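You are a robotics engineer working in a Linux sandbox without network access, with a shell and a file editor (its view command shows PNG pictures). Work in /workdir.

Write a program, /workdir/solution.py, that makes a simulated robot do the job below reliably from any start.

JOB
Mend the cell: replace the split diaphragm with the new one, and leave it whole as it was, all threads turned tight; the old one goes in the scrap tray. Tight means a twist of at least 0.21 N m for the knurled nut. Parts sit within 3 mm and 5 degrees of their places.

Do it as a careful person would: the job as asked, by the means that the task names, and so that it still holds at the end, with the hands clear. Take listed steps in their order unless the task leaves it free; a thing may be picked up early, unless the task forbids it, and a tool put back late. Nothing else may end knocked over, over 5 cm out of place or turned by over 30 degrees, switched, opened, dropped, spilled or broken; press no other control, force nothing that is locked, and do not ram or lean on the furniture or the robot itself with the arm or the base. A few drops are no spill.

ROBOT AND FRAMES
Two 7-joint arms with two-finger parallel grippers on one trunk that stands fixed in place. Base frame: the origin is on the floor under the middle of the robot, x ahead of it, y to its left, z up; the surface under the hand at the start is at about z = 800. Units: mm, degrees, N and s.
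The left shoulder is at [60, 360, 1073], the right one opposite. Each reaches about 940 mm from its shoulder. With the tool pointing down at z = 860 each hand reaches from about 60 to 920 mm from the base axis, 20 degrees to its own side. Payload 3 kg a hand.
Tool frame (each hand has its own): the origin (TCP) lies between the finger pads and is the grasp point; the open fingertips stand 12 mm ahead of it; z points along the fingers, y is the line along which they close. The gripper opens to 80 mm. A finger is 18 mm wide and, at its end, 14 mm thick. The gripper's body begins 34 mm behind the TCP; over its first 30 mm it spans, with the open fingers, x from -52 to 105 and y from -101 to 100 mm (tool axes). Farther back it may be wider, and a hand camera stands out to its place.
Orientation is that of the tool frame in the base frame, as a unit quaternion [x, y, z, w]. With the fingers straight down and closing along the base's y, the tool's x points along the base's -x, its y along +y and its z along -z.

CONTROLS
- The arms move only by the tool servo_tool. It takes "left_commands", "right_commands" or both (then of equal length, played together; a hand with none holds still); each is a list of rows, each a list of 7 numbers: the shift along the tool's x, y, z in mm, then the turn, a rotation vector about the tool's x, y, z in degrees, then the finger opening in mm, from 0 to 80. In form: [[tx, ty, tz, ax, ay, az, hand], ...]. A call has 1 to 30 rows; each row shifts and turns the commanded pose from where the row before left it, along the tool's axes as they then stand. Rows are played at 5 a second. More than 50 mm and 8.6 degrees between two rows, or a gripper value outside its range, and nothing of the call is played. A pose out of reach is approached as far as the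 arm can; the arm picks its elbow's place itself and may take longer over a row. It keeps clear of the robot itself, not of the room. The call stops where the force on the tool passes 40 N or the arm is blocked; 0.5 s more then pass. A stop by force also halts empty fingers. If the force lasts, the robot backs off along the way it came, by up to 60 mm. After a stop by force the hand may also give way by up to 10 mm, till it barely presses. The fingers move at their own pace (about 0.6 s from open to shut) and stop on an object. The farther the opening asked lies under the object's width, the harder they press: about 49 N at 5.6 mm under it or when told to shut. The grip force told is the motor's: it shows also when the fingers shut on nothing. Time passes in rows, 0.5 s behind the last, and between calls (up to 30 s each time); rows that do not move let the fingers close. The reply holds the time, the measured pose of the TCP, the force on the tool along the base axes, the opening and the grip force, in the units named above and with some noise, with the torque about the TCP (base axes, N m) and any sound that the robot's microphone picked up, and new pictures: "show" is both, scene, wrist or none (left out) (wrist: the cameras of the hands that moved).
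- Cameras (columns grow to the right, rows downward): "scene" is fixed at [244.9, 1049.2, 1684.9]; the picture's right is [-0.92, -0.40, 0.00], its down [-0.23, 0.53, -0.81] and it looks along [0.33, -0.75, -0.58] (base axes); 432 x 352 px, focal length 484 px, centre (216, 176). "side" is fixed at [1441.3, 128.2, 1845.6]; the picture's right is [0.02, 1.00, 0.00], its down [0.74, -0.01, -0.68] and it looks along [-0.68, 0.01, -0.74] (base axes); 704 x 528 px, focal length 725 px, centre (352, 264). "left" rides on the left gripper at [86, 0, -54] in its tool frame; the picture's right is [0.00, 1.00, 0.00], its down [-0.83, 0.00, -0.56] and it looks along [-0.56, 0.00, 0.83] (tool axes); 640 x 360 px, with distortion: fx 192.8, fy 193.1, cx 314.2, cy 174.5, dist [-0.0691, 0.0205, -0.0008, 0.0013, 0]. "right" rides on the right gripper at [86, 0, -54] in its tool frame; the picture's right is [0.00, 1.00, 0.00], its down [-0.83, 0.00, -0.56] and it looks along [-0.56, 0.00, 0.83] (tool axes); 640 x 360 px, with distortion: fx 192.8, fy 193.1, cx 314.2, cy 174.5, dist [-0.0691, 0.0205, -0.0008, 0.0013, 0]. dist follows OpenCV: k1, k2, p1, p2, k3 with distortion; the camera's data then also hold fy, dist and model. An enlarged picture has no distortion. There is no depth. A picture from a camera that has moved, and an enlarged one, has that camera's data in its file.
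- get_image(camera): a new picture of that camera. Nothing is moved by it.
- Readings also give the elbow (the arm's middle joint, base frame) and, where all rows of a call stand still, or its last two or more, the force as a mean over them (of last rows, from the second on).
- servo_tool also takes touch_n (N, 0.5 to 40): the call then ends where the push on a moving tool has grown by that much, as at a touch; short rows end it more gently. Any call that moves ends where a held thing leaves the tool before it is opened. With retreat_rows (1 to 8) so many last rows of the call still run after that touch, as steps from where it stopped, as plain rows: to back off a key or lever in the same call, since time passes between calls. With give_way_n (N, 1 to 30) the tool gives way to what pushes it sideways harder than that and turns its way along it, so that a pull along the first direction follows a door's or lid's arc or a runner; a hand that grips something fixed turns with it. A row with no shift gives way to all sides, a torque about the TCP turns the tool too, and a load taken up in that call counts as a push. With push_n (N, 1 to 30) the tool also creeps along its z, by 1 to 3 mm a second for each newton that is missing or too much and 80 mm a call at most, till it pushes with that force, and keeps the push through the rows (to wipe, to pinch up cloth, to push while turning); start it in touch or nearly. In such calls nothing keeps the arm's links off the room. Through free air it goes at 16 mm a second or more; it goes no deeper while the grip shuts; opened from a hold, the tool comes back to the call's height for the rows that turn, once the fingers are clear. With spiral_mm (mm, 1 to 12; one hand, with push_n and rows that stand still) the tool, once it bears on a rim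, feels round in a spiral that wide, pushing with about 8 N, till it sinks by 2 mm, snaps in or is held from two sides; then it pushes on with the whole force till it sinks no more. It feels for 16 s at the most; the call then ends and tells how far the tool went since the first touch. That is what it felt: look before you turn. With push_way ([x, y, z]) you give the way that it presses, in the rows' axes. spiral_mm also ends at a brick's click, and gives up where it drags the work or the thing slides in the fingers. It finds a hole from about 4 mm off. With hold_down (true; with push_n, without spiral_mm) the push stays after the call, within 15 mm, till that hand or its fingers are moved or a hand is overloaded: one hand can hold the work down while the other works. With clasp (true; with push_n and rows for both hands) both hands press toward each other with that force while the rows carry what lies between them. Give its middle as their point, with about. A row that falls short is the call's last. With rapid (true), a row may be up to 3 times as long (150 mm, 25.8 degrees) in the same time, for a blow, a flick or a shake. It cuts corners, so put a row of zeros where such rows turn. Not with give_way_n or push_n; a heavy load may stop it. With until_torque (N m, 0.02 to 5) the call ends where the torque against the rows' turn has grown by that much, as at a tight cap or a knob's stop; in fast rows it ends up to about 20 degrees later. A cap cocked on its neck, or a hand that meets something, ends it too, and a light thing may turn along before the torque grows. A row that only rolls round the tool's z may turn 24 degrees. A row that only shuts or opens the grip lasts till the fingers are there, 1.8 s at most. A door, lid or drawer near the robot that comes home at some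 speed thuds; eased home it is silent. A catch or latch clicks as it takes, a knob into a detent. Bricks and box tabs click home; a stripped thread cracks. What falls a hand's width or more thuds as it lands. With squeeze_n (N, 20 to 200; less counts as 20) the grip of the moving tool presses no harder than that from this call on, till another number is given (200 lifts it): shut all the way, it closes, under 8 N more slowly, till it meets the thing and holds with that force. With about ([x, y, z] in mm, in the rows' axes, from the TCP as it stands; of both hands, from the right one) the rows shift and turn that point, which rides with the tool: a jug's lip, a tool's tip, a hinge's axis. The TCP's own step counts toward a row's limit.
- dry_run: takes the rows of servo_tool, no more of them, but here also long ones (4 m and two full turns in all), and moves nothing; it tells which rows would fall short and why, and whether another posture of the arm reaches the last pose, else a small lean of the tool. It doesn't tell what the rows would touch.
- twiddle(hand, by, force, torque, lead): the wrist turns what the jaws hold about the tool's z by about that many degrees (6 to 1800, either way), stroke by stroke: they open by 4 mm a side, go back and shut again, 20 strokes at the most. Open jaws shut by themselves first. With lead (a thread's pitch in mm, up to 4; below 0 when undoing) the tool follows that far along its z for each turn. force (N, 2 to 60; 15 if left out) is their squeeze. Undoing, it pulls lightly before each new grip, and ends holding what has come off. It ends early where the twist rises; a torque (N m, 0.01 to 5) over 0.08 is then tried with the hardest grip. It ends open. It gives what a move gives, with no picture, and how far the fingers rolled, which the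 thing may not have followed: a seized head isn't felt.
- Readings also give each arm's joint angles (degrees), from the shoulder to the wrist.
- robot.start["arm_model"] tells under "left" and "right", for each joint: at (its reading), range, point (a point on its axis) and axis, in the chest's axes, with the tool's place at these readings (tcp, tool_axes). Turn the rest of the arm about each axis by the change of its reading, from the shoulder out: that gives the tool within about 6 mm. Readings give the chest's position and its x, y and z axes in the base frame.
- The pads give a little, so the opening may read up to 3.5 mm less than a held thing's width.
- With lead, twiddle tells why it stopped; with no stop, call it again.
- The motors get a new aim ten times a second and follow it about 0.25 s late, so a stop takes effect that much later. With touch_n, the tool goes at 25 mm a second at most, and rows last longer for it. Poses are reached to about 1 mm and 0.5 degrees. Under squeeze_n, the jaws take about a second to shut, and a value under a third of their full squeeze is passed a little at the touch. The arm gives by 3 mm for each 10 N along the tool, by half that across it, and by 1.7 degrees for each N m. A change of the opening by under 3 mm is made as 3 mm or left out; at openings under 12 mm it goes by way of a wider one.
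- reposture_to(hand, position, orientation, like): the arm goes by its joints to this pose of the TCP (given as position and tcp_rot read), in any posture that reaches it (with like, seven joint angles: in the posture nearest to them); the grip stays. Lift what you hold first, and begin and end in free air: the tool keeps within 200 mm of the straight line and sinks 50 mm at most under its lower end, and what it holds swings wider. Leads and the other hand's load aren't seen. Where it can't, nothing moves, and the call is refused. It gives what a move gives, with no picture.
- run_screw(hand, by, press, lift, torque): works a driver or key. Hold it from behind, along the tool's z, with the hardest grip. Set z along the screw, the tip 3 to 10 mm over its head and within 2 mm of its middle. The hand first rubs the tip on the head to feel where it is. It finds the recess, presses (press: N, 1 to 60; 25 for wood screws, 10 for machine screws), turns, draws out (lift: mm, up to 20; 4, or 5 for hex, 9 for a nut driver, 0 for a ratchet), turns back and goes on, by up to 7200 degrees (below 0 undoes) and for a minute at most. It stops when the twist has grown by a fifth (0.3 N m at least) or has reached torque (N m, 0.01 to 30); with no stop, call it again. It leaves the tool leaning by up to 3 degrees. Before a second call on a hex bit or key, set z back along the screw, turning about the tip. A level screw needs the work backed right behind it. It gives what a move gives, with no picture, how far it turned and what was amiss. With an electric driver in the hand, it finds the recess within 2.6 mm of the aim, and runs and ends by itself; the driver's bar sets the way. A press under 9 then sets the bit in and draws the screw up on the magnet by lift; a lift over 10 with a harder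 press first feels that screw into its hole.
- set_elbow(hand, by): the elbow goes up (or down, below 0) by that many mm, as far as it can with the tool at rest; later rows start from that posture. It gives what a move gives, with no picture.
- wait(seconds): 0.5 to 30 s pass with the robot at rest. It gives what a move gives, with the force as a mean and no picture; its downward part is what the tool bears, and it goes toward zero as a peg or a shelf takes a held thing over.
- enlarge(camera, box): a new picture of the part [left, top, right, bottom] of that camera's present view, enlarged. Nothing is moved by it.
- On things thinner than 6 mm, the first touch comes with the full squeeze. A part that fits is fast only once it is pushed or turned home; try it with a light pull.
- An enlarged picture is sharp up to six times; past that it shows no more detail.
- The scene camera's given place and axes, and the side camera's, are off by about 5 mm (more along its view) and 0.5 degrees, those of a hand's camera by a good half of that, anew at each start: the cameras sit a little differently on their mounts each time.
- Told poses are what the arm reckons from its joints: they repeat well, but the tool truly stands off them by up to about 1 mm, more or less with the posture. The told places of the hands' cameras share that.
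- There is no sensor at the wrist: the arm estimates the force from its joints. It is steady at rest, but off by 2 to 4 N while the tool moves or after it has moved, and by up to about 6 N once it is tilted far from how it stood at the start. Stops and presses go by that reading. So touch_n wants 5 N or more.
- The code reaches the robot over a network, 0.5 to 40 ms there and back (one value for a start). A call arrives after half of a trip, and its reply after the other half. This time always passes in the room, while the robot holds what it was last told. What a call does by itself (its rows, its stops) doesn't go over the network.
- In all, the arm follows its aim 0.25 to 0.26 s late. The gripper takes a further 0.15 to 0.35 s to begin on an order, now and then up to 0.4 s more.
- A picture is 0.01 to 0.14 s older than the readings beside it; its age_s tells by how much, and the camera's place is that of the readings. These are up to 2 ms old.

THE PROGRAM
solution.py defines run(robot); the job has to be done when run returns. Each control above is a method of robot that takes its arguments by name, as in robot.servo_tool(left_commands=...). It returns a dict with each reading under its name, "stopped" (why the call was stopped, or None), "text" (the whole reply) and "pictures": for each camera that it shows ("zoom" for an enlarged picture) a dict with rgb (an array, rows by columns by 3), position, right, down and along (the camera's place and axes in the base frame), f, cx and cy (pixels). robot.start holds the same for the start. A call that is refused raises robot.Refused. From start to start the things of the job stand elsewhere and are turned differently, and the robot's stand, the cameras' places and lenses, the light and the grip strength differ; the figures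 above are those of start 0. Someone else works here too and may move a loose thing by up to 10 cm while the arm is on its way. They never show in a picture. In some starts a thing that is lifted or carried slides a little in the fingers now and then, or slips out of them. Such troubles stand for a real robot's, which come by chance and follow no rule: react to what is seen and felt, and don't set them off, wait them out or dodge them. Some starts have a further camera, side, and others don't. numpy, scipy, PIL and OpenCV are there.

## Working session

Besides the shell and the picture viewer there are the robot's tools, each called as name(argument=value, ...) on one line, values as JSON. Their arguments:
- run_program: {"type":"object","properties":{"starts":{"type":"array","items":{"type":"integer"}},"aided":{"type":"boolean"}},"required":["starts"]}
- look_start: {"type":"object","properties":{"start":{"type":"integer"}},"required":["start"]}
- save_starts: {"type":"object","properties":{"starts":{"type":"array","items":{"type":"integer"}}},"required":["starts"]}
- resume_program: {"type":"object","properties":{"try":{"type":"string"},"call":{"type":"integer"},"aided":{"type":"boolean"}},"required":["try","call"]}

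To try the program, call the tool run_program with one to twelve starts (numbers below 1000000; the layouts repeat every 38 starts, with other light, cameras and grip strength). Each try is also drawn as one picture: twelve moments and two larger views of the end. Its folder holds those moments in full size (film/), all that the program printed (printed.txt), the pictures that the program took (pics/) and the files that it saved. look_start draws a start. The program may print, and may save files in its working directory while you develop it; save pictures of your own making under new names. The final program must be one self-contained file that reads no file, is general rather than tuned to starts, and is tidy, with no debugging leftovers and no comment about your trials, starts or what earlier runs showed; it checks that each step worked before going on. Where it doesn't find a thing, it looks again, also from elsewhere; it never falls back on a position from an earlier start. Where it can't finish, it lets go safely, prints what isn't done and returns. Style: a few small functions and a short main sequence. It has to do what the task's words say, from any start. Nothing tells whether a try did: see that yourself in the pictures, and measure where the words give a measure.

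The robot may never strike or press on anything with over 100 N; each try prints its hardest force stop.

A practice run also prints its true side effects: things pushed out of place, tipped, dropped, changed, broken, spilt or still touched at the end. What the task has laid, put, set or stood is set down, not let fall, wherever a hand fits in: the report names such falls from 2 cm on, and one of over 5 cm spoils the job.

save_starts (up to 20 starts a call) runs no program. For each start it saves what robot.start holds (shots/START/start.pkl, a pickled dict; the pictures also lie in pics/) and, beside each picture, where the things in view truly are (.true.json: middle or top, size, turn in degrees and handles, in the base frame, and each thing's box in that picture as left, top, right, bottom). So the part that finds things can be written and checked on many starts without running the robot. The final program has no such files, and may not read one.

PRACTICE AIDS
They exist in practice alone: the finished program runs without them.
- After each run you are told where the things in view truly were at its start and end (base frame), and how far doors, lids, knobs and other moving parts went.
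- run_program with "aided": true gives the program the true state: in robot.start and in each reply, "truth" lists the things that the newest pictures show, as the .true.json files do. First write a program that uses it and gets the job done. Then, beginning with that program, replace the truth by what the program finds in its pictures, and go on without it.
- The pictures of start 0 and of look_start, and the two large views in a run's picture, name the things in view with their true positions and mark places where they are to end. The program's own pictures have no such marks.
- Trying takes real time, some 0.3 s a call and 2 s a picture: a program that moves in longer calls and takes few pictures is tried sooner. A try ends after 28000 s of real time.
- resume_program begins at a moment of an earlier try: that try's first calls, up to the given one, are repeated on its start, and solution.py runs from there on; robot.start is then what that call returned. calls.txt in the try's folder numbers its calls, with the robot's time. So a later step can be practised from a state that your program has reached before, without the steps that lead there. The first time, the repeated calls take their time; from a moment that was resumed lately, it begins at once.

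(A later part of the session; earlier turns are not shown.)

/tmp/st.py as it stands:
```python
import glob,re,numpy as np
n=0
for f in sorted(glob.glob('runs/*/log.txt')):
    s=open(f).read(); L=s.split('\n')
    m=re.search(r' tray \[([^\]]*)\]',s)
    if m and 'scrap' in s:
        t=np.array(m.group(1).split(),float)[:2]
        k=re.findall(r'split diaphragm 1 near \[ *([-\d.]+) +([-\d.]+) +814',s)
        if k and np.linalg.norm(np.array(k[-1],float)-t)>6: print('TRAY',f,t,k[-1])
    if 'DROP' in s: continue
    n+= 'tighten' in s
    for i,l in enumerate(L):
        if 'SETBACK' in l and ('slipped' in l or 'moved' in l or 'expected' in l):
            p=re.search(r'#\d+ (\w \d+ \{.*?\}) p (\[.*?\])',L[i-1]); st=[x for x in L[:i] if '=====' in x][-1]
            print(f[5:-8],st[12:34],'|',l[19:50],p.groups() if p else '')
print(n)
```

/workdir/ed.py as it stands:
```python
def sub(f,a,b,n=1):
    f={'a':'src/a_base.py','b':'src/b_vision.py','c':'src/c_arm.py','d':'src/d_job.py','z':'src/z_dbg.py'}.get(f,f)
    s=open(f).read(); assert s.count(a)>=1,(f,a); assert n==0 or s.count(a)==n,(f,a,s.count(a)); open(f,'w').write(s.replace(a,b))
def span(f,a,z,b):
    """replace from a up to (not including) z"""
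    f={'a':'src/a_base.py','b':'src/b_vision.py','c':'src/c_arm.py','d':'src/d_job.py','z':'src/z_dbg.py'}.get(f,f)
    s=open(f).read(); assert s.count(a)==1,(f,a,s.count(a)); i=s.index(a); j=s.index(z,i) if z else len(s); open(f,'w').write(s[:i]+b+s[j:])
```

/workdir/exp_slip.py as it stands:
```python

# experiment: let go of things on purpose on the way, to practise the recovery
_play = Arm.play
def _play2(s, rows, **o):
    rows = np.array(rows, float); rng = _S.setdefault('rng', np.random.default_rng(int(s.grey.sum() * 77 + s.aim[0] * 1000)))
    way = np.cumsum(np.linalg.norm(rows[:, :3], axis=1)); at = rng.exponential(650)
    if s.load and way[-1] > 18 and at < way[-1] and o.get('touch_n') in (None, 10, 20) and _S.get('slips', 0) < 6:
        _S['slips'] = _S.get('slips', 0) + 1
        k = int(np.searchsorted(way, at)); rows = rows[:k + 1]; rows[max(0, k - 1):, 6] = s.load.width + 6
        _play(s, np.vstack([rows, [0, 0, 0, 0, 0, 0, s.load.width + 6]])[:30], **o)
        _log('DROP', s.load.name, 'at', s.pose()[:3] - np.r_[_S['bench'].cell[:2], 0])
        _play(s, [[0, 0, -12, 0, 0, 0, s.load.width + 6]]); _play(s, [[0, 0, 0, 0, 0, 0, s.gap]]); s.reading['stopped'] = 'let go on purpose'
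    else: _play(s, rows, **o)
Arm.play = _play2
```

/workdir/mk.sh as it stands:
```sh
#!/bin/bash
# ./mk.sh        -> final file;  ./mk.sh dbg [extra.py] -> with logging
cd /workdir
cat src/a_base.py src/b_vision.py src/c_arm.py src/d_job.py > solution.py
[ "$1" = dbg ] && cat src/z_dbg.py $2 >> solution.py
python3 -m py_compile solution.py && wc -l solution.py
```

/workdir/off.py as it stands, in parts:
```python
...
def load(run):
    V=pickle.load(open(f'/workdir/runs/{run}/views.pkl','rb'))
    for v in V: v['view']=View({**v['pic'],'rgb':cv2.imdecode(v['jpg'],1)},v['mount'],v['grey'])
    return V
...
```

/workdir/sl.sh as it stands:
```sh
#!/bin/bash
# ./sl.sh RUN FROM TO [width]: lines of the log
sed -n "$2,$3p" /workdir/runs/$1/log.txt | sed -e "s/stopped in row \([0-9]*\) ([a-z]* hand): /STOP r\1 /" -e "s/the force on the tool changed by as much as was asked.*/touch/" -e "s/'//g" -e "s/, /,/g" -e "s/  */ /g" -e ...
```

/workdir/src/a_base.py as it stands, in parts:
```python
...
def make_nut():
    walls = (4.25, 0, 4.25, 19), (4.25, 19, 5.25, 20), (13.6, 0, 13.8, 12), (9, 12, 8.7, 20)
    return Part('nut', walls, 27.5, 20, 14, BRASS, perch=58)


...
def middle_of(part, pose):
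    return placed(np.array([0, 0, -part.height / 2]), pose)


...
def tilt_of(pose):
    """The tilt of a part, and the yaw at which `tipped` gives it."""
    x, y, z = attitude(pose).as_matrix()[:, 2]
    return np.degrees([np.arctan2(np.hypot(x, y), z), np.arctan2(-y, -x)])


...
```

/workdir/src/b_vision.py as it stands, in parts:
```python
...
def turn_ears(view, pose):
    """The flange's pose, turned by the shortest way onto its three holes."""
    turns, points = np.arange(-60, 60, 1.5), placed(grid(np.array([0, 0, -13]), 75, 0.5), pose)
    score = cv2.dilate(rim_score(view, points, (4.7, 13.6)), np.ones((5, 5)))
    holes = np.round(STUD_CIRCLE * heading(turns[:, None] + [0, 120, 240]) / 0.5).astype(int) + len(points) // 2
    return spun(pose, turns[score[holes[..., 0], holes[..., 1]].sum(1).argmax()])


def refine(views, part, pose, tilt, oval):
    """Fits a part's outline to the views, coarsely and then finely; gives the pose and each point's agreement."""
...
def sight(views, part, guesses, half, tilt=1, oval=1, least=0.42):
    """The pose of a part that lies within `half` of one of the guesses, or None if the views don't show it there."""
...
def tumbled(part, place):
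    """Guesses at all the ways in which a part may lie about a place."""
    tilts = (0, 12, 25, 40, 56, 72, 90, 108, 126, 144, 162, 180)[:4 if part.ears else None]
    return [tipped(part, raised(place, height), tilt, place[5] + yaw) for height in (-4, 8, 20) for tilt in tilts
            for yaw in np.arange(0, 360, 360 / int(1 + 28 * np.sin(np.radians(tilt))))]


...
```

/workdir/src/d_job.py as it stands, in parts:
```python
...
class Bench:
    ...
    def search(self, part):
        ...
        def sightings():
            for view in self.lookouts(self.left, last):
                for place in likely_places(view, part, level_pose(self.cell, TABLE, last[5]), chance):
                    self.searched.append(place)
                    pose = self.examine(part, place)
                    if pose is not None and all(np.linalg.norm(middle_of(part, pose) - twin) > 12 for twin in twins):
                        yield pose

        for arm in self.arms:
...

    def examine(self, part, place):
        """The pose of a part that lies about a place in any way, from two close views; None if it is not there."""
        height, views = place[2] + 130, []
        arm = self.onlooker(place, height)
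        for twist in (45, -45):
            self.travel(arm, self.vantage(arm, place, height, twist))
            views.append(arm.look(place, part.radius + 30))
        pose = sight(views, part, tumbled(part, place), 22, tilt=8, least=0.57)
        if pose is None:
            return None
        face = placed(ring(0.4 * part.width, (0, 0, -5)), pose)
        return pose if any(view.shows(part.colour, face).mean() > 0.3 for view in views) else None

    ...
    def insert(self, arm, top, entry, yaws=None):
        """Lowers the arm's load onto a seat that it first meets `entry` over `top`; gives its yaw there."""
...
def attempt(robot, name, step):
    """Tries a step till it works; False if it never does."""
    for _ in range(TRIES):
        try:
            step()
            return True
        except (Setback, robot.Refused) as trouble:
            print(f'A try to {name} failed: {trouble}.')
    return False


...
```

```bash
cd /workdir && ./sl.sh 047_start2283 311 400 200 | grep -E "SIGHT|squeeze|touch$|TRUTH|LIKELY|DROP|SLIP|SETB" | cut -c1-190; cat src/b_vision.py
```

```text
 580.5 TRUTH [(knurled n,[610.0,218.0,813.0],90),(knurled n,[635.0,179.0,810.0],0),(knurled n,[566.0,178.0,810.0],0)]
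 580.5 LIKELY #297 nut [array([607.39,220.88,810. ]),array([650.89,-67.12,810. ]),array([617.89,-17.62,865. ])]
 586.8 SIGHT #301 nut 2 near [607.39 220.88 816. ] -> OK mid [609.97 218.15 813.44] tilt [ 90. -102.] yaw -107 q76% e14 rival 141 6.0 [(knurled n,[610.0,218.0,813.0],90)]
 604.4 SIGHT #305 nut 1 near [611.98 227.94 813.49] -> OK mid [610.24 218.29 813.37] tilt [ 90. -102.] yaw -107 q83% e8 [(knurled n,[610.0,218.0,813.0],90)]
 610.4 #309 l 1 {squeeze_n: 45} p [612.1,228.0,819.3] F [-0.5,1.8,-1.8] o 27.2 37.1 j [-13,35,16,115,49,54,42] 
 615.9 DROP nut at [-107.09 109.52 870.7 ]
 617.7 SETBACK the nut slipped out of the fingers
 623.7 TRUTH [(knurled n,[564.0,151.0,813.0],90),(knurled n,[635.0,179.0,810.0],0),(knurled n,[566.0,179.0,810.0],0)]
 623.7 LIKELY #317 nut [array([563.89,154.88,810. ]),array([652.39,-62.62,810. ]),array([604.39,-29.62,865. ])]
 631.5 SIGHT #323 nut 2 near [563.89 154.88 816. ] -> OK mid [565.71 178.46 810.37] tilt [ 1. -169.] yaw 332 q89% e14 rival 90 12.4 [(knurled n,[564.0,151.0,813.0],90),(knurled n,[566.0,179.
 649.0 SIGHT #328 nut 2 near [652.39 -62.62 816. ] -> NONE mid [658.38 -60.97 824.1 ] tilt [ 102. -180.] yaw 179 q19% e4 rival 93 3.2 []
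 667.1 SIGHT #333 nut 2 near [604.39 -29.62 871. ] -> NONE mid [624.96 -16.08 855.5 ] tilt [ 2. -104.] yaw 212 q56% e9 rival 36 4.9 []
 682.5 TRUTH [(knurled n,[564.0,151.0,813.0],90),(knurled n,[635.0,179.0,810.0],0),(knurled n,[566.0,179.0,810.0],0)]
 682.5 LIKELY #336 nut [array([665.89,-46.12,810. ]),array([580.39,165.38,810. ]),array([566.89,196.88,810. ])]
 689.1 SIGHT #340 nut 2 near [665.89 -46.12 816. ] -> NONE mid [658.32 -63.6 829.65] tilt [ 91. 166.] yaw 157 q18% e4 rival 71 3.4 []
 705.6 SIGHT #344 nut 2 near [580.39 165.38 816. ] -> OK mid [565.83 178.61 810.28] tilt [ 0. 174.] yaw 332 q88% e14 rival 26 8.8 [(knurled n,[564.0,151.0,813.0],90),(knurled n,[566.0,179.0,
 721.6 SIGHT #348 nut 2 near [566.89 196.88 816. ] -> OK mid [565.77 178.63 810.13] tilt [ 0. -165.] yaw 212 q92% e14 rival 33 6.4 [(knurled n,[566.0,179.0,810.0],0)]
 736.1 TRUTH [(knurled n,[564.0,151.0,813.0],90),(knurled n,[635.0,179.0,810.0],0),(knurled n,[566.0,179.0,810.0],0)]
 736.1 LIKELY #350 nut [array([643.39,-40.12,810. ]),array([632.89,-47.62,865. ]),array([649.39,190.88,810. ])]
 742.4 SIGHT #354 nut 2 near [643.39 -40.12 816. ] -> NONE mid [627.96 -29.28 834.3 ] tilt [114. 64.] yaw 59 q24% e4 rival 54 4.1 []
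 759.2 SIGHT #358 nut 2 near [632.89 -47.62 871. ] -> NONE mid [625.73 -17.79 856.65] tilt [ 18. -70.] yaw 302 q51% e8 rival 44 4.7 []
 776.0 SIGHT #362 nut 2 near [649.39 190.88 816. ] -> OK mid [634.89 179.16 809.93] tilt [ 0. 179.] yaw 212 q93% e14 rival 27 7.7 [(knurled n,[635.0,179.0,810.0],0)]
 789.6 TRUTH [(knurled n,[564.0,151.0,813.0],90),(knurled n,[635.0,179.0,810.0],0),(knurled n,[566.0,179.0,810.0],0)]
 789.6 LIKELY #364 nut [array([572.89,136.88,810. ]),array([ 874.39,-173.62, 810. ])]
 796.0 SIGHT #368 nut 2 near [572.89 136.88 816. ] -> OK mid [564.22 151.12 813.72] tilt [ 90. -108.] yaw 243 q71% e13 rival 163 5.6 [(knurled n,[564.0,151.0,813.0],90)]
 811.4 SIGHT #371 nut 1 near [567.3 160.64 813.76] -> OK mid [564.3 151.45 813.42] tilt [ 90. -108.] yaw 243 q47% e5 [(knurled n,[564.0,151.0,813.0],90),(knurled n,[566.0,179.0,810.0],0)]
 817.3 #375 l 1 {squeeze_n: 45} p [565.4,157.0,818.0] F [1.0,0.5,-1.1] o 28.2 39.8 j [-7,27,26,130,21,24,-101] 
 819.7 DROP nut at [-90.09 127.52 852.2 ]
 821.3 SETBACK the nut slipped out of the fingers
 827.9 TRUTH []
 827.9 LIKELY #383 nut [array([538.39, 69.38,810. ]),array([661.39,-64.12,810. ]),array([605.89,-28.12,865. ])]
 835.2 SIGHT #388 nut 2 near [538.39 69.38 816. ] -> OK mid [538.63 67.71 810.47] tilt [178. 11.] yaw -98 q84% e17 rival 151 8.5 []


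# Vision

class View:
    """A picture of a hand's camera. `mount` corrects the told camera pose: three turns and three shifts."""

    def __init__(self, picture, mount, grey=None):
        self.picture, self.mount, self.grey = picture, mount, grey
        self.axes = np.array([picture['right'], picture['down'], picture['along']], float)
        self.eye = picture['position'] + mount[3:] @ self.axes

    @cached_property
    def rgb(self):
        return np.asarray(self.picture['rgb'], np.float32)

    @cached_property
    def smooth(self):
        return cv2.GaussianBlur(self.rgb, (0, 0), 1)

    def project(self, points, mount=None):
        lens, mount = self.picture, self.mount if mount is None else mount
        local = (points - lens['position']) @ self.axes.T - mount[3:]
        local = local @ Rotation.from_rotvec(mount[:3], degrees=True).as_matrix()
        x, y = np.moveaxis(np.clip(local[..., :2] / np.maximum(local[..., 2:], 1e-3), -3, 3), -1, 0)
        if 'dist' in lens:
            k1, k2, p1, p2, k3 = lens['dist']
            r2 = x * x + y * y
            k = 1 + r2 * (k1 + r2 * (k2 + r2 * k3))
            x, y = x * k + 2 * p1 * x * y + p2 * (r2 + 2 * x * x), y * k + p1 * (r2 + 2 * y * y) + 2 * p2 * x * y
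        return np.stack([lens['f'] * x + lens['cx'], lens.get('fy', lens['f']) * y + lens['cy']], -1) - 0.5

    def cast(self, points, height):
        """Where the lines of sight through the points meet a level plane."""
        return self.eye + (points - self.eye) * (height - self.eye[2]) / (points[..., 2:] - self.eye[2])

    def misses(self, points, place):
        """By how much the lines of sight through the points miss a place."""
        rays = points - self.eye
        return np.linalg.norm(np.cross(rays, place[:3] - self.eye), axis=-1) / np.linalg.norm(rays, axis=-1)

    def sample(self, points):
        """The colours seen at a grid of points; NaN outside the picture."""
        return pixels_at(self.rgb, self.project(points))

    def shows(self, colour, points):
        red, green, blue = np.moveaxis(np.log(self.sample(points) + 8) - np.log(self.grey + 8), -1, 0)
        tint = np.stack([red - green - (green - blue) / 2, green - blue, (red + green + blue) / 3], -1)
        return ((tint > colour[0]) & (tint < colour[1])).all(-1).astype(np.float32)

    def normals(self, edges, mount=None):
        """The pixels of an outline, and its normals there."""
        pixels, neighbours = np.moveaxis(self.project(edges, mount), 1, 0)
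        normals = (neighbours - pixels)[:, ::-1] * [1, -1]
        return pixels, normals / (np.linalg.norm(normals, axis=1, keepdims=True) + 1e-12)

    def agreement(self, edges):
        """For each point of an outline: 1 where the picture has an edge along it, -1 where one runs across it."""
        pixels, normals = self.normals(edges)
        ways = np.stack([normals, normals[:, ::-1] * [1, -1]])
        ahead, behind = (np.log(pixels_at(self.smooth, pixels + sign * ways) + 20) for sign in (1, -1))
        along, across = np.nan_to_num(((ahead - behind) ** 2).sum(2))
        return (along - across) / (along + across + 0.004)

    def nearest_edges(self, edges, reach, mount):
        """For each point of an outline: the edge in the picture within `reach` mm, its normal and a weight."""
        pixels, normals = self.normals(edges, mount)
        span = max(2, reach * self.picture['f'] / np.linalg.norm(edges[:, 0] - self.eye, axis=1).mean())
        steps = np.arange(-int(2 * span) - 2, int(2 * span) + 3) / 2
        across = pixels_at(self.smooth, pixels[:, None] + steps[:, None] * normals[:, None], cv2.INTER_CUBIC)
        slope = np.linalg.norm(across[:, 2:] - across[:, :-2], axis=2) / (20 + across.mean((1, 2)))[:, None]
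        slope = np.nan_to_num(slope)
        before, here, after = slope[:, :-2], slope[:, 1:-1], slope[:, 2:]
        merit = (here >= before) * (here > after) * here * np.exp(-(steps[2:-2] / span) ** 2)
        best = np.arange(len(edges)), merit.argmax(1)
        offsets = (steps[2:-2] + 0.25 * (before - after) / np.minimum(before - 2 * here + after, -1e-9))[best]
        weights = (merit[best] > 0.02) * np.minimum(1, here[best] / 0.15)
        return pixels + np.where(weights > 0, offsets, 0)[:, None] * normals, normals, weights


def lowered(picture, by):
    return {**picture, 'position': np.subtract(picture['position'], [0, 0, by])}


def pixels_at(image, places, interpolation=cv2.INTER_LINEAR):
    return cv2.remap(image, places.astype(np.float32), None, interpolation, borderValue=(np.nan,) * 3)


def grid(centre, half, step):
    """A level square of points; its rows run along x and its columns along y."""
    offsets = step * np.arange(-int(half / step), int(half / step) + 1)
    return centre[:3] + np.stack(np.meshgrid(offsets, offsets, [0.0], indexing='ij'), -1)[:, :, 0]


def edge_field(view, points):
    """The edges on a grid as complex numbers: their angle is twice that of the slope, their size up to 1."""
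    along_x, along_y = np.gradient(cv2.GaussianBlur(np.log(view.sample(points) + 20), (0, 0), 1), axis=(0, 1))
    field = np.nan_to_num(((along_x + 1j * along_y) ** 2).sum(2))
    return field / (np.abs(field) + 0.002)


def correlate(field, kernel):
    return cv2.filter2D(field.real, -1, kernel.real) + cv2.filter2D(field.imag, -1, kernel.imag)


def rim_score(view, points, radii):
    """How well round edges of these radii fit about each point of a grid, from -1 to 1."""
    step = np.linalg.norm(points[1, 0] - points[0, 0])
    offsets = grid(np.zeros(3), max(radii) / step + 4, 1) @ [1, 1j, 0]
    bands = [np.exp(-(np.abs(offsets) - radius / step) ** 2) for radius in radii]
    kernel = np.mean([band / band.sum() for band in bands], 0) * np.exp(2j * np.angle(offsets))
    return correlate(edge_field(view, points), kernel)


def outline_score(view, points, edges, middle):
    """How well an outline fits when its middle is slid to each point of a grid."""
    edges = (view.cast(edges, middle[2]) - middle) / (points[1, 0, 0] - points[0, 0, 0])
    cells = np.round(edges[:, 0, :2]).astype(int)
    size = np.abs(cells).max(initial=0) + 2
    kernel = np.zeros((2 * size + 1,) * 2, complex)
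    np.add.at(kernel, tuple(cells.T + size), -np.exp(2j * np.angle((edges[:, 1] - edges[:, 0]) @ [1, 1j, 0])))
    return cv2.GaussianBlur(correlate(edge_field(view, points), kernel / np.sqrt(len(cells) + 1)), (0, 0), 0.8)


def match(views, part, guess, half, oval):
    """Slides a part about a guess, with two views also up and down: the best score within `half`, and its pose."""
    middle, step = middle_of(part, guess), part.width / 48
    points, results = grid(middle, half + 0.7 * part.width, step), []
    outside = apart(points, middle) > half
    scores = [outline_score(view, points, placed(outline(part, guess, view.eye) * [1, oval, 1], guess), middle)
              for view in views]
    for rise in np.outer(np.arange(-6, 7, 1.5) if len(views) > 1 else 0, [0, 0, 1]):
        shifts = [np.round((middle - view.cast(middle + rise, middle[2]))[:2] / step).astype(int) for view in views]
        total = np.where(outside, -np.inf, sum(np.roll(score, shift, (0, 1)) for score, shift in zip(scores, shifts)))
        results.append((total.max(), guess + np.r_[points.reshape(-1, 3)[total.argmax()] + rise - middle, 0, 0, 0]))
    return max(results, key=FIRST)


def band_mean(mask, points, inner, outer):
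    """The mean of a mask between two radii about each point of a grid."""
    step = points[1, 0, 0] - points[0, 0, 0]
    distance = np.linalg.norm(grid(np.zeros(3), outer, step), axis=2)
    band = ((distance >= inner) & (distance <= outer)).astype(np.float32)
    return cv2.filter2D(mask, -1, band / band.sum())


def peaks(points, score, count, spacing):
    """The points of a grid with the highest scores, at least `spacing` from each other."""
    score, found = score.copy(), []
    for _ in range(count):
        found.append(points[np.unravel_index(score.argmax(), score.shape)])
        score[apart(points, found[-1]) < spacing] = -np.inf
    return found


def best_triangle(points, score, yaws):
    """The pose at which three peaks of the score stand around it as the studs do, and their mean score."""
    step = points[1, 0, 0] - points[0, 0, 0]
    score = cv2.dilate(score, np.ones((2 * int(2.5 / step) + 1,) * 2))
    totals = []
    for yaw in yaws:
        shifts = np.round(three_around(level_pose((0, 0), 0, yaw))[:, :2] / step).astype(int)
        totals.append(np.mean([np.roll(score, -shift, (0, 1)) for shift in shifts], 0))
    turn, row, column = np.unravel_index(np.argmax(totals), np.shape(totals))
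    return level_pose(points[row, column], points[0, 0, 2], yaws[turn]), totals[turn][row, column]


def fit(views, model, guess, leeway, reaches=(1, 0.6, 0.4, 0.4)):
    """Draws a model onto the edges in the views; gives its values and the share of its outline that was found.

    model(values) gives its outline for each view and the camera's mount; `leeway` is how far each value may be off.
    """
    values, stiffness = np.array(guess, float), 1 / np.square(leeway)
    for reach in reaches:
        outlines, mount = model(values)
        matches = [view.nearest_edges(edges, reach, mount) for view, edges in zip(views, outlines)]
        targets, normals, strength = (np.concatenate(column) for column in zip(*matches))

        def misses(trial):
            outlines, mount = model(trial)
            pixels = np.concatenate([view.project(edges[:, 0], mount) for view, edges in zip(views, outlines)])
            return ((pixels - targets) * normals).sum(1)

        miss, change = misses(values), np.zeros(len(values))
        slopes = np.stack([(misses(values + 0.01 * unit) - miss) / 0.01 for unit in np.eye(len(values))], 1)
        for scale in np.maximum(0.5, 2 * reach * 0.8 ** np.arange(12)):
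            weighted = slopes.T * strength / (1 + ((miss + slopes @ change) / scale) ** 2) ** 2
            change = np.linalg.solve(weighted @ slopes + np.diag(stiffness),
                                     -weighted @ miss - (values - guess) * stiffness)
        values += change
    return values, np.mean((np.abs(miss + slopes @ change) < 1) & (strength > 0))


def turn_ears(view, pose):
    """The flange's pose, turned by the shortest way onto its three holes."""
    turns, points = np.arange(-60, 60, 1.5), placed(grid(np.array([0, 0, -13]), 75, 0.5), pose)
    score = cv2.dilate(rim_score(view, points, (4.7, 13.6)), np.ones((5, 5)))
    holes = np.round(STUD_CIRCLE * heading(turns[:, None] + [0, 120, 240]) / 0.5).astype(int) + len(points) // 2
    return spun(pose, turns[score[holes[..., 0], holes[..., 1]].sum(1).argmax()])


def refine(views, part, pose, tilt, oval):
    """Fits a part's outline to the views, coarsely and then finely; gives the pose and each point's agreement."""
    def model(values):
        return [placed(edges, values) for edges in outlines], views[0].mount

    for reaches in ((part.width / 20, 1.2, 0.7), (0.8, 0.6, 0.4, 0.4)):
        outlines = [np.vstack([outline(part, pose, view.eye) * [1, oval, 1], ear_edges(part)]) for view in views]
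        pose, _ = fit(views, model, pose, (3, 3, 3, tilt, tilt, 3 if part.ears else 0.01), reaches)
    agreement = np.concatenate([view.agreement(edges) for view, edges in zip(views, model(pose)[0])])
    return pose, agreement * (lowest(part, pose) > TABLE - 3)


def sight(views, part, guesses, half, tilt=1, oval=1, least=0.42):
    """The pose of a part that lies within `half` of one of the guesses, or None if the views don't show it there."""
    def judged(start):
        starts = [start, turn_ears(views[0], start)] if part.ears else [start]
        fits = [refine(views, part, pose, tilt, oval) for pose in starts]
        return max(((votes.sum() / np.sqrt(len(votes)), votes.mean(), pose) for pose, votes in fits), key=FIRST)

    matches = sorted((match(views, part, guess, half, oval) for guess in guesses),
                     key=lambda result: (lowest(part, result[1]) < TABLE - part.radius / 4, -result[0]))
    results = [judged(guesses[0])] + [judged(pose) for _, pose in matches[:32]]
    if len(views) > 1 and part.soft:
        results.append(judged(overturned(part, max(results, key=FIRST)[2])))
    for jolt in np.random.default_rng(0).normal(0, (1.5, 1.5, 1.5, 4, 4, 0), (32 * (len(views) - 1), 6)):
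        results.append(judged(max(results, key=FIRST)[2] + jolt))
    _, share, pose = max(results, key=FIRST)
    if part.ears:   # of the three ways that look alike, the one closest to the guess
        pose = spun(pose, 120 * round((guesses[0][5] - pose[5]) / 120))
    return pose if share > least else None


def tumbled(part, place):
    """Guesses at all the ways in which a part may lie about a place."""
    tilts = (0, 12, 25, 40, 56, 72, 90, 108, 126, 144, 162, 180)[:4 if part.ears else None]
    return [tipped(part, raised(place, height), tilt, place[5] + yaw) for height in (-4, 8, 20) for tilt in tilts
            for yaw in np.arange(0, 360, 360 / int(1 + 28 * np.sin(np.radians(tilt))))]


def likely_places(view, part, centre, chance):
    """Up to three places, on the table or on the cell, that look most like the part in a wide view."""
    found = []
    for height in (TABLE, BODY + 10):
        points = grid(level_pose(centre, height + part.height), 480, 1.5)
        colour, radius = view.shows(part.colour, points), part.width / 2
        around = 0 if part.ears else band_mean(colour, points, radius + 8, radius + 16)
        patch = band_mean(colour, points, [0, *part.rims][-2], radius) - around / 2
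        shape = 0.2 + np.maximum(rim_score(view, points, part.rims), 0)
        score = shape * patch * (patch > 0.15) * chance(view, points)
        found += [(score[apart(points, top) < 1].max(), top) for top in peaks(points, score, 3, 30)]
    found.sort(key=lambda result: -result[0])
    return [level_pose(top, top[2] - part.height / 2, centre[5]) for score, top in found[:3] if score > 0]


def sight_nuts(view, near):
    """The pose of the cell by its three nuts, their tops and how well they show."""
    points = grid(level_pose(near, NUT_SEAT), 110, 0.5)
    score = rim_score(view, points, make_nut().rims)
    cell, merit = best_triangle(points, score, near[5] + np.arange(-60, 60, 3))
    tops = [peaks(points, np.where(apart(points, top) < 8, score, -1), 1, 1)[0] for top in three_around(cell)]
    return cell, np.array(tops), merit


def sight_cell(view, centre):
    """The rough pose of the cell: of the orange patches as large as its plate, the one that shows three nuts."""
    points = grid(level_pose(centre, PLATE), 450, 3)
    orange = view.shows(ORANGE, points)
    score = band_mean(orange, points, 60, 95) - band_mean(orange, points, 125, 150)
    cell, _, merit = max((sight_nuts(view, level_pose(point, NUT_SEAT)) for point in peaks(points, score, 5, 100)),
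                         key=lambda result: result[2])
    return cell if merit > 0.45 else None


def calibrate(views, cell, cell_leeway):
    """The camera's mount and the cell's pose that together explain the nuts in all views."""
    guess, leeway = np.r_[np.zeros(6), cell[[0, 1, 5]]], np.r_[[0.5] * 3, [4] * 3, [cell_leeway] * 3]
    seen = np.array([view.project(sight_nuts(view, cell)[1]) for view in views])
    rims = np.vstack([ring(radius) for radius in make_nut().rims])

    def tops(values):
        return three_around(level_pose(values[6:], NUT_SEAT, values[8]))

    def misses(values):
        pixels = np.array([view.project(tops(values), values[:6]) for view in views])
        return np.r_[(pixels - seen).ravel(), (values - guess) / leeway]

    def model(values):
        return [np.vstack([rims + top for top in tops(values)])] * len(views), values[:6]

    values, share = fit(views, model, least_squares(misses, guess, loss='soft_l1').x, leeway)
    if share < 0.5:
        raise Setback('the nuts do not show clearly')
    return values[:6], level_pose(values[6:], NUT_SEAT, values[8])


def sight_tray(view, centre):
    """The pose of the scrap tray's rim: the red patch of its size that shows at the height of both rim and foot."""
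    points = grid(level_pose(centre, TRAY_RIM), 550, 2)
    red = view.shows(RED, points) * view.shows(RED, points - [0, 0, TRAY_RIM - TABLE - 2])
    red = cv2.morphologyEx(red.astype(np.uint8), cv2.MORPH_CLOSE, np.ones((5, 5)))
    for contour in cv2.findContours(red, cv2.RETR_EXTERNAL, cv2.CHAIN_APPROX_NONE)[0]:
        middle, sides, yaw = cv2.minAreaRect(points[contour[:, 0, 1], contour[:, 0, 0], :2].astype(np.float32))
        if np.abs(np.sort(sides) - TRAY_SIZE).max() < 14:
            return level_pose(middle, TRAY_RIM, yaw + 90 * (sides[0] > sides[1]))
    return None


def sight_leaflet(view, cell):
    """The pose of the middle of the leaflet's lower edge, which shows as a long dark line behind the cell."""
    back, sideways = np.arange(80, 320, 2.0), np.arange(-450, 451, 3.0)
    origin, results = level_pose(cell, TABLE + 1)[:3], []
    for yaw in np.arange(-35, 36):
        points = origin + back[:, None, None] * heading(yaw) + sideways[:, None] * heading(yaw + 90)
        light = np.log(view.sample(points).mean(2) + 8)
        line = np.clip(np.nan_to_num(np.minimum(light[:-8], light[8:]) - light[4:-4]), 0, 0.3)
        score = cv2.blur(line, (LEAFLET_WIDTH // 3, 1), borderType=cv2.BORDER_CONSTANT)
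        results.append((score.max(), level_pose(peaks(points[4:-4], score, 1, 1)[0], TABLE, yaw)))
    return max(results, key=FIRST)[1]
```

```bash
cd /workdir && cat > /tmp/e.py <<'EOF'
from ed import *
sub('b', '''def sight(views, part, guesses, half, tilt=1, oval=1, least=0.42):
    """The pose of a part that lies within `half` of one of the guesses, or None if the views don't show it there."""
    def judged(start):
        starts = [start, turn_ears(views[0], start)] if part.ears else [start]
        fits = [refine(views, part, pose, tilt, oval) for pose in starts]
''', '''def sight(views, part, guesses, half, tilt=1, oval=1, least=0.42, twins=()):
    """The pose of a part that lies within `half` of one of the guesses, or None if the views don't show it there.

    `twins` are the middles of like parts, which are not to be taken for it.
    """
    def distinct(pose):
        return all(np.linalg.norm(middle_of(part, pose) - twin) > 12 for twin in twins)

    def judged(start):
        starts = [start, turn_ears(views[0], start)] if part.ears else [start]
        fits = [refine(views, part, pose, tilt, oval) for pose in starts]
        fits = [(pose, votes * distinct(pose)) for pose, votes in fits]
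''')
sub('d', '''                    pose = self.examine(part, place)
                    if pose is not None and all(np.linalg.norm(middle_of(part, pose) - twin) > 12 for twin in twins):
                        yield pose
''', '''                    yield self.examine(part, place, twins)
''')
sub('d', 'def examine(self, part, place):', 'def examine(self, part, place, twins):')
sub('d', 'tilt=8, least=0.57)', 'tilt=8, least=0.57, twins=twins)')
EOF
PYTHONPATH=. python3 /tmp/e.py; ./mk.sh; cat off.py | head -60; cat st.py
```

```text
1349 solution.py
import pickle,sys,numpy as np
np.set_printoptions(suppress=True, precision=2, linewidth=220)
exec(''.join(open('/workdir/src/'+f).read() for f in ('a_base.py','b_vision.py')))
def load(run):
    V=pickle.load(open(f'/workdir/runs/{run}/views.pkl','rb'))
    for v in V: v['view']=View({**v['pic'],'rgb':cv2.imdecode(v['jpg'],1)},v['mount'],v['grey'])
    return V
def draw(view,edges,name=None):
    im=np.ascontiguousarray(view.picture['rgb'][...,::-1]).copy()
    for p in view.project(edges[:,0]): cv2.circle(im,(int(round(p[0]*16)),int(round(p[1]*16))),16,(0,255,0),-1,cv2.LINE_AA,4)
    if name: cv2.imwrite(name,im)
    return im
import pickle,numpy as np
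np.set_printoptions(suppress=True, precision=1, linewidth=200)
exec(''.join(open('/workdir/src/'+f).read() for f in ('a_base.py','b_vision.py','c_arm.py','d_job.py')))
def bench_at(run,n):
    R=pickle.load(open(f'/workdir/runs/{run}/state_{n}.pkl','rb'))
    class Rb: start=R['start']
    for p in Rb.start['pictures'].values(): p['rgb']=cv2.imdecode(p['rgb'],1)
    b=Bench(Rb); vars(b).update(R['bench'])
    for p,(p.pose,p.lost) in zip(b.parts,R['parts']): pass
    for a,d in zip(b.arms,R['arms']): vars(a).update(d); a.load=None if d['load'] is None else b.parts[d['load']]
    return b
```

```bash
cd /workdir && nproc && cat > /tmp/t1.py <<'EOF'
import sys; sys.path.insert(0,'/workdir')
from off import *
import glob, multiprocessing as mp
cv2.setNumThreads(1)
def work(run):
    V=load(run); by={v['n']:v for v in V}; out=[]
    for v in V:
        for name,ns,guesses,a,k,r,best in v['sights']:
            if name=='nut' and len(ns)==2 and r is not None and len(out)<(9 if '2283' in run else 3):
                part=make_nut(); g=guesses[0]; place=np.r_[middle_of(part,g)+[0,0,4],0,0,g[5]]
                tw=[middle_of(part,r)]
                res=[]
                for least in (0.57,):
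                    vs=[by[n]['view'] for n in ns]
                    p=sight(vs,part,tumbled(part,place),22,tilt=8,least=0.0,twins=tw)
                    q=None if p is None else refine(vs,part,p,8,1)[1].mean()
                out.append((run,ns,tw[0],tilt_of(r)[0].round(),None if p is None else (middle_of(part,p),tilt_of(p)[0].round(),round(q,2))))
    return out
runs=[p.split('/')[-2] for p in sorted(glob.glob('/workdir/runs/047_*/views.pkl'))]
with mp.Pool(4) as P:
    for out in P.imap(work,runs):
        for o in out: print(*o,flush=True)
EOF
OMP_NUM_THREADS=1 OPENBLAS_NUM_THREADS=1 timeout 560 python3 /tmp/t1.py
```

```text
2
047_start2283 [83, 85] [729.4  357.87 812.61] 59.0 None
047_start2283 [279, 281] [729.12 357.61 812.59] 59.0 None
047_start2283 [299, 301] [609.97 218.15 813.44] 90.0 None
047_start2283 [320, 323] [565.71 178.46 810.37] 1.0 (array([564.24, 150.95, 813.52]), np.float64(90.0), np.float32(0.68))
047_start2283 [342, 344] [565.83 178.61 810.28] 0.0 None
047_start2283 [346, 348] [565.77 178.63 810.13] 0.0 (array([563.6 , 196.67, 810.82]), np.float64(22.0), np.float32(0.13))
047_start2283 [360, 362] [634.89 179.16 809.93] 0.0 (array([648.56, 189.6 , 809.22]), np.float64(7.0), np.float32(0.0))
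047_start2283 [366, 368] [564.22 151.12 813.72] 90.0 (array([556.57, 154.22, 824.69]), np.float64(150.0), np.float32(0.22))
047_start2283 [386, 388] [538.63  67.71 810.47] 178.0 None
047_start2285 [87, 89] [686.33  -7.54 876.54] 1.0 (array([688.33, -15.  , 866.96]), np.float64(22.0), np.float32(0.41))
047_start2285 [97, 99] [692.51  85.64 876.38] 1.0 (array([690.9 ,  95.11, 888.04]), np.float64(13.0), np.float32(0.39))
047_start2285 [115, 117] [686.36  -7.57 876.45] 0.0 (array([688.8 , -15.16, 865.65]), np.float64(21.0), np.float32(0.45))
047_start2288 [83, 85] [591.62 244.04 810.09] 0.0 None
047_start2288 [130, 132] [590.89 320.77 810.14] 0.0 None
047_start2290 [324, 326] [596.87 289.49 809.94] 0.0 None
047_start2290 [342, 344] [597.58 289.19 810.46] 0.0 None
047_start2290 [469, 471] [646.55 183.07 809.92] 1.0 None
047_start2292 [82, 84] [576.37 209.89 809.97] 1.0 None
047_start2292 [466, 468] [651.14 215.42 810.4 ] 1.0 None
047_start2292 [485, 487] [691.91 343.65 813.14] 91.0 None
047_start2294 [86, 88] [593.47 383.76 810.84] 0.0 None
047_start2294 [315, 317] [622.15 352.17 810.24] 0.0 None
047_start2294 [338, 341] [625.1  348.56 810.47] 1.0 None
047_start2301 [314, 316] [625.02 180.19 809.65] 0.0 None
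047_start2301 [333, 335] [679.09 284.97 809.89] 0.0 None
047_start2301 [398, 400] [618.39 179.05 812.37] 90.0 (array([602.09, 174.56, 836.84]), np.float64(148.0), np.float32(0.19))
047_start2307 [176, 178] [653.24 235.41 809.94] 1.0 None
047_start2307 [397, 399] [704.66 172.26 810.29] 0.0 None
047_start2307 [470, 472] [676.29 211.69 812.02] 60.0 None
047_start2311 [126, 128] [603.89  28.13 883.33] 1.0 (array([613.07,  29.77, 874.36]), np.float64(26.0), np.float32(0.39))
047_start2311 [352, 354] [616.37 129.84 810.2 ] 2.0 None
047_start2315 [127, 130] [643.9  212.46 883.51] 0.0 None
047_start2315 [411, 413] [650.92 270.22 810.07] 0.0 None
```

```bash
cd /workdir && cat > /tmp/e.py <<'EOF'
from ed import *
sub('d', 'except (Setback, robot.Refused) as trouble:', 'except (Setback, robot.Refused, ValueError, cv2.error) as trouble:')
EOF
PYTHONPATH=. python3 /tmp/e.py; mkdir -p old/src_054 && cp src/*.py old/src_054/ && ./mk.sh dbg exp_slip.py
```

```text
1448 solution.py
```

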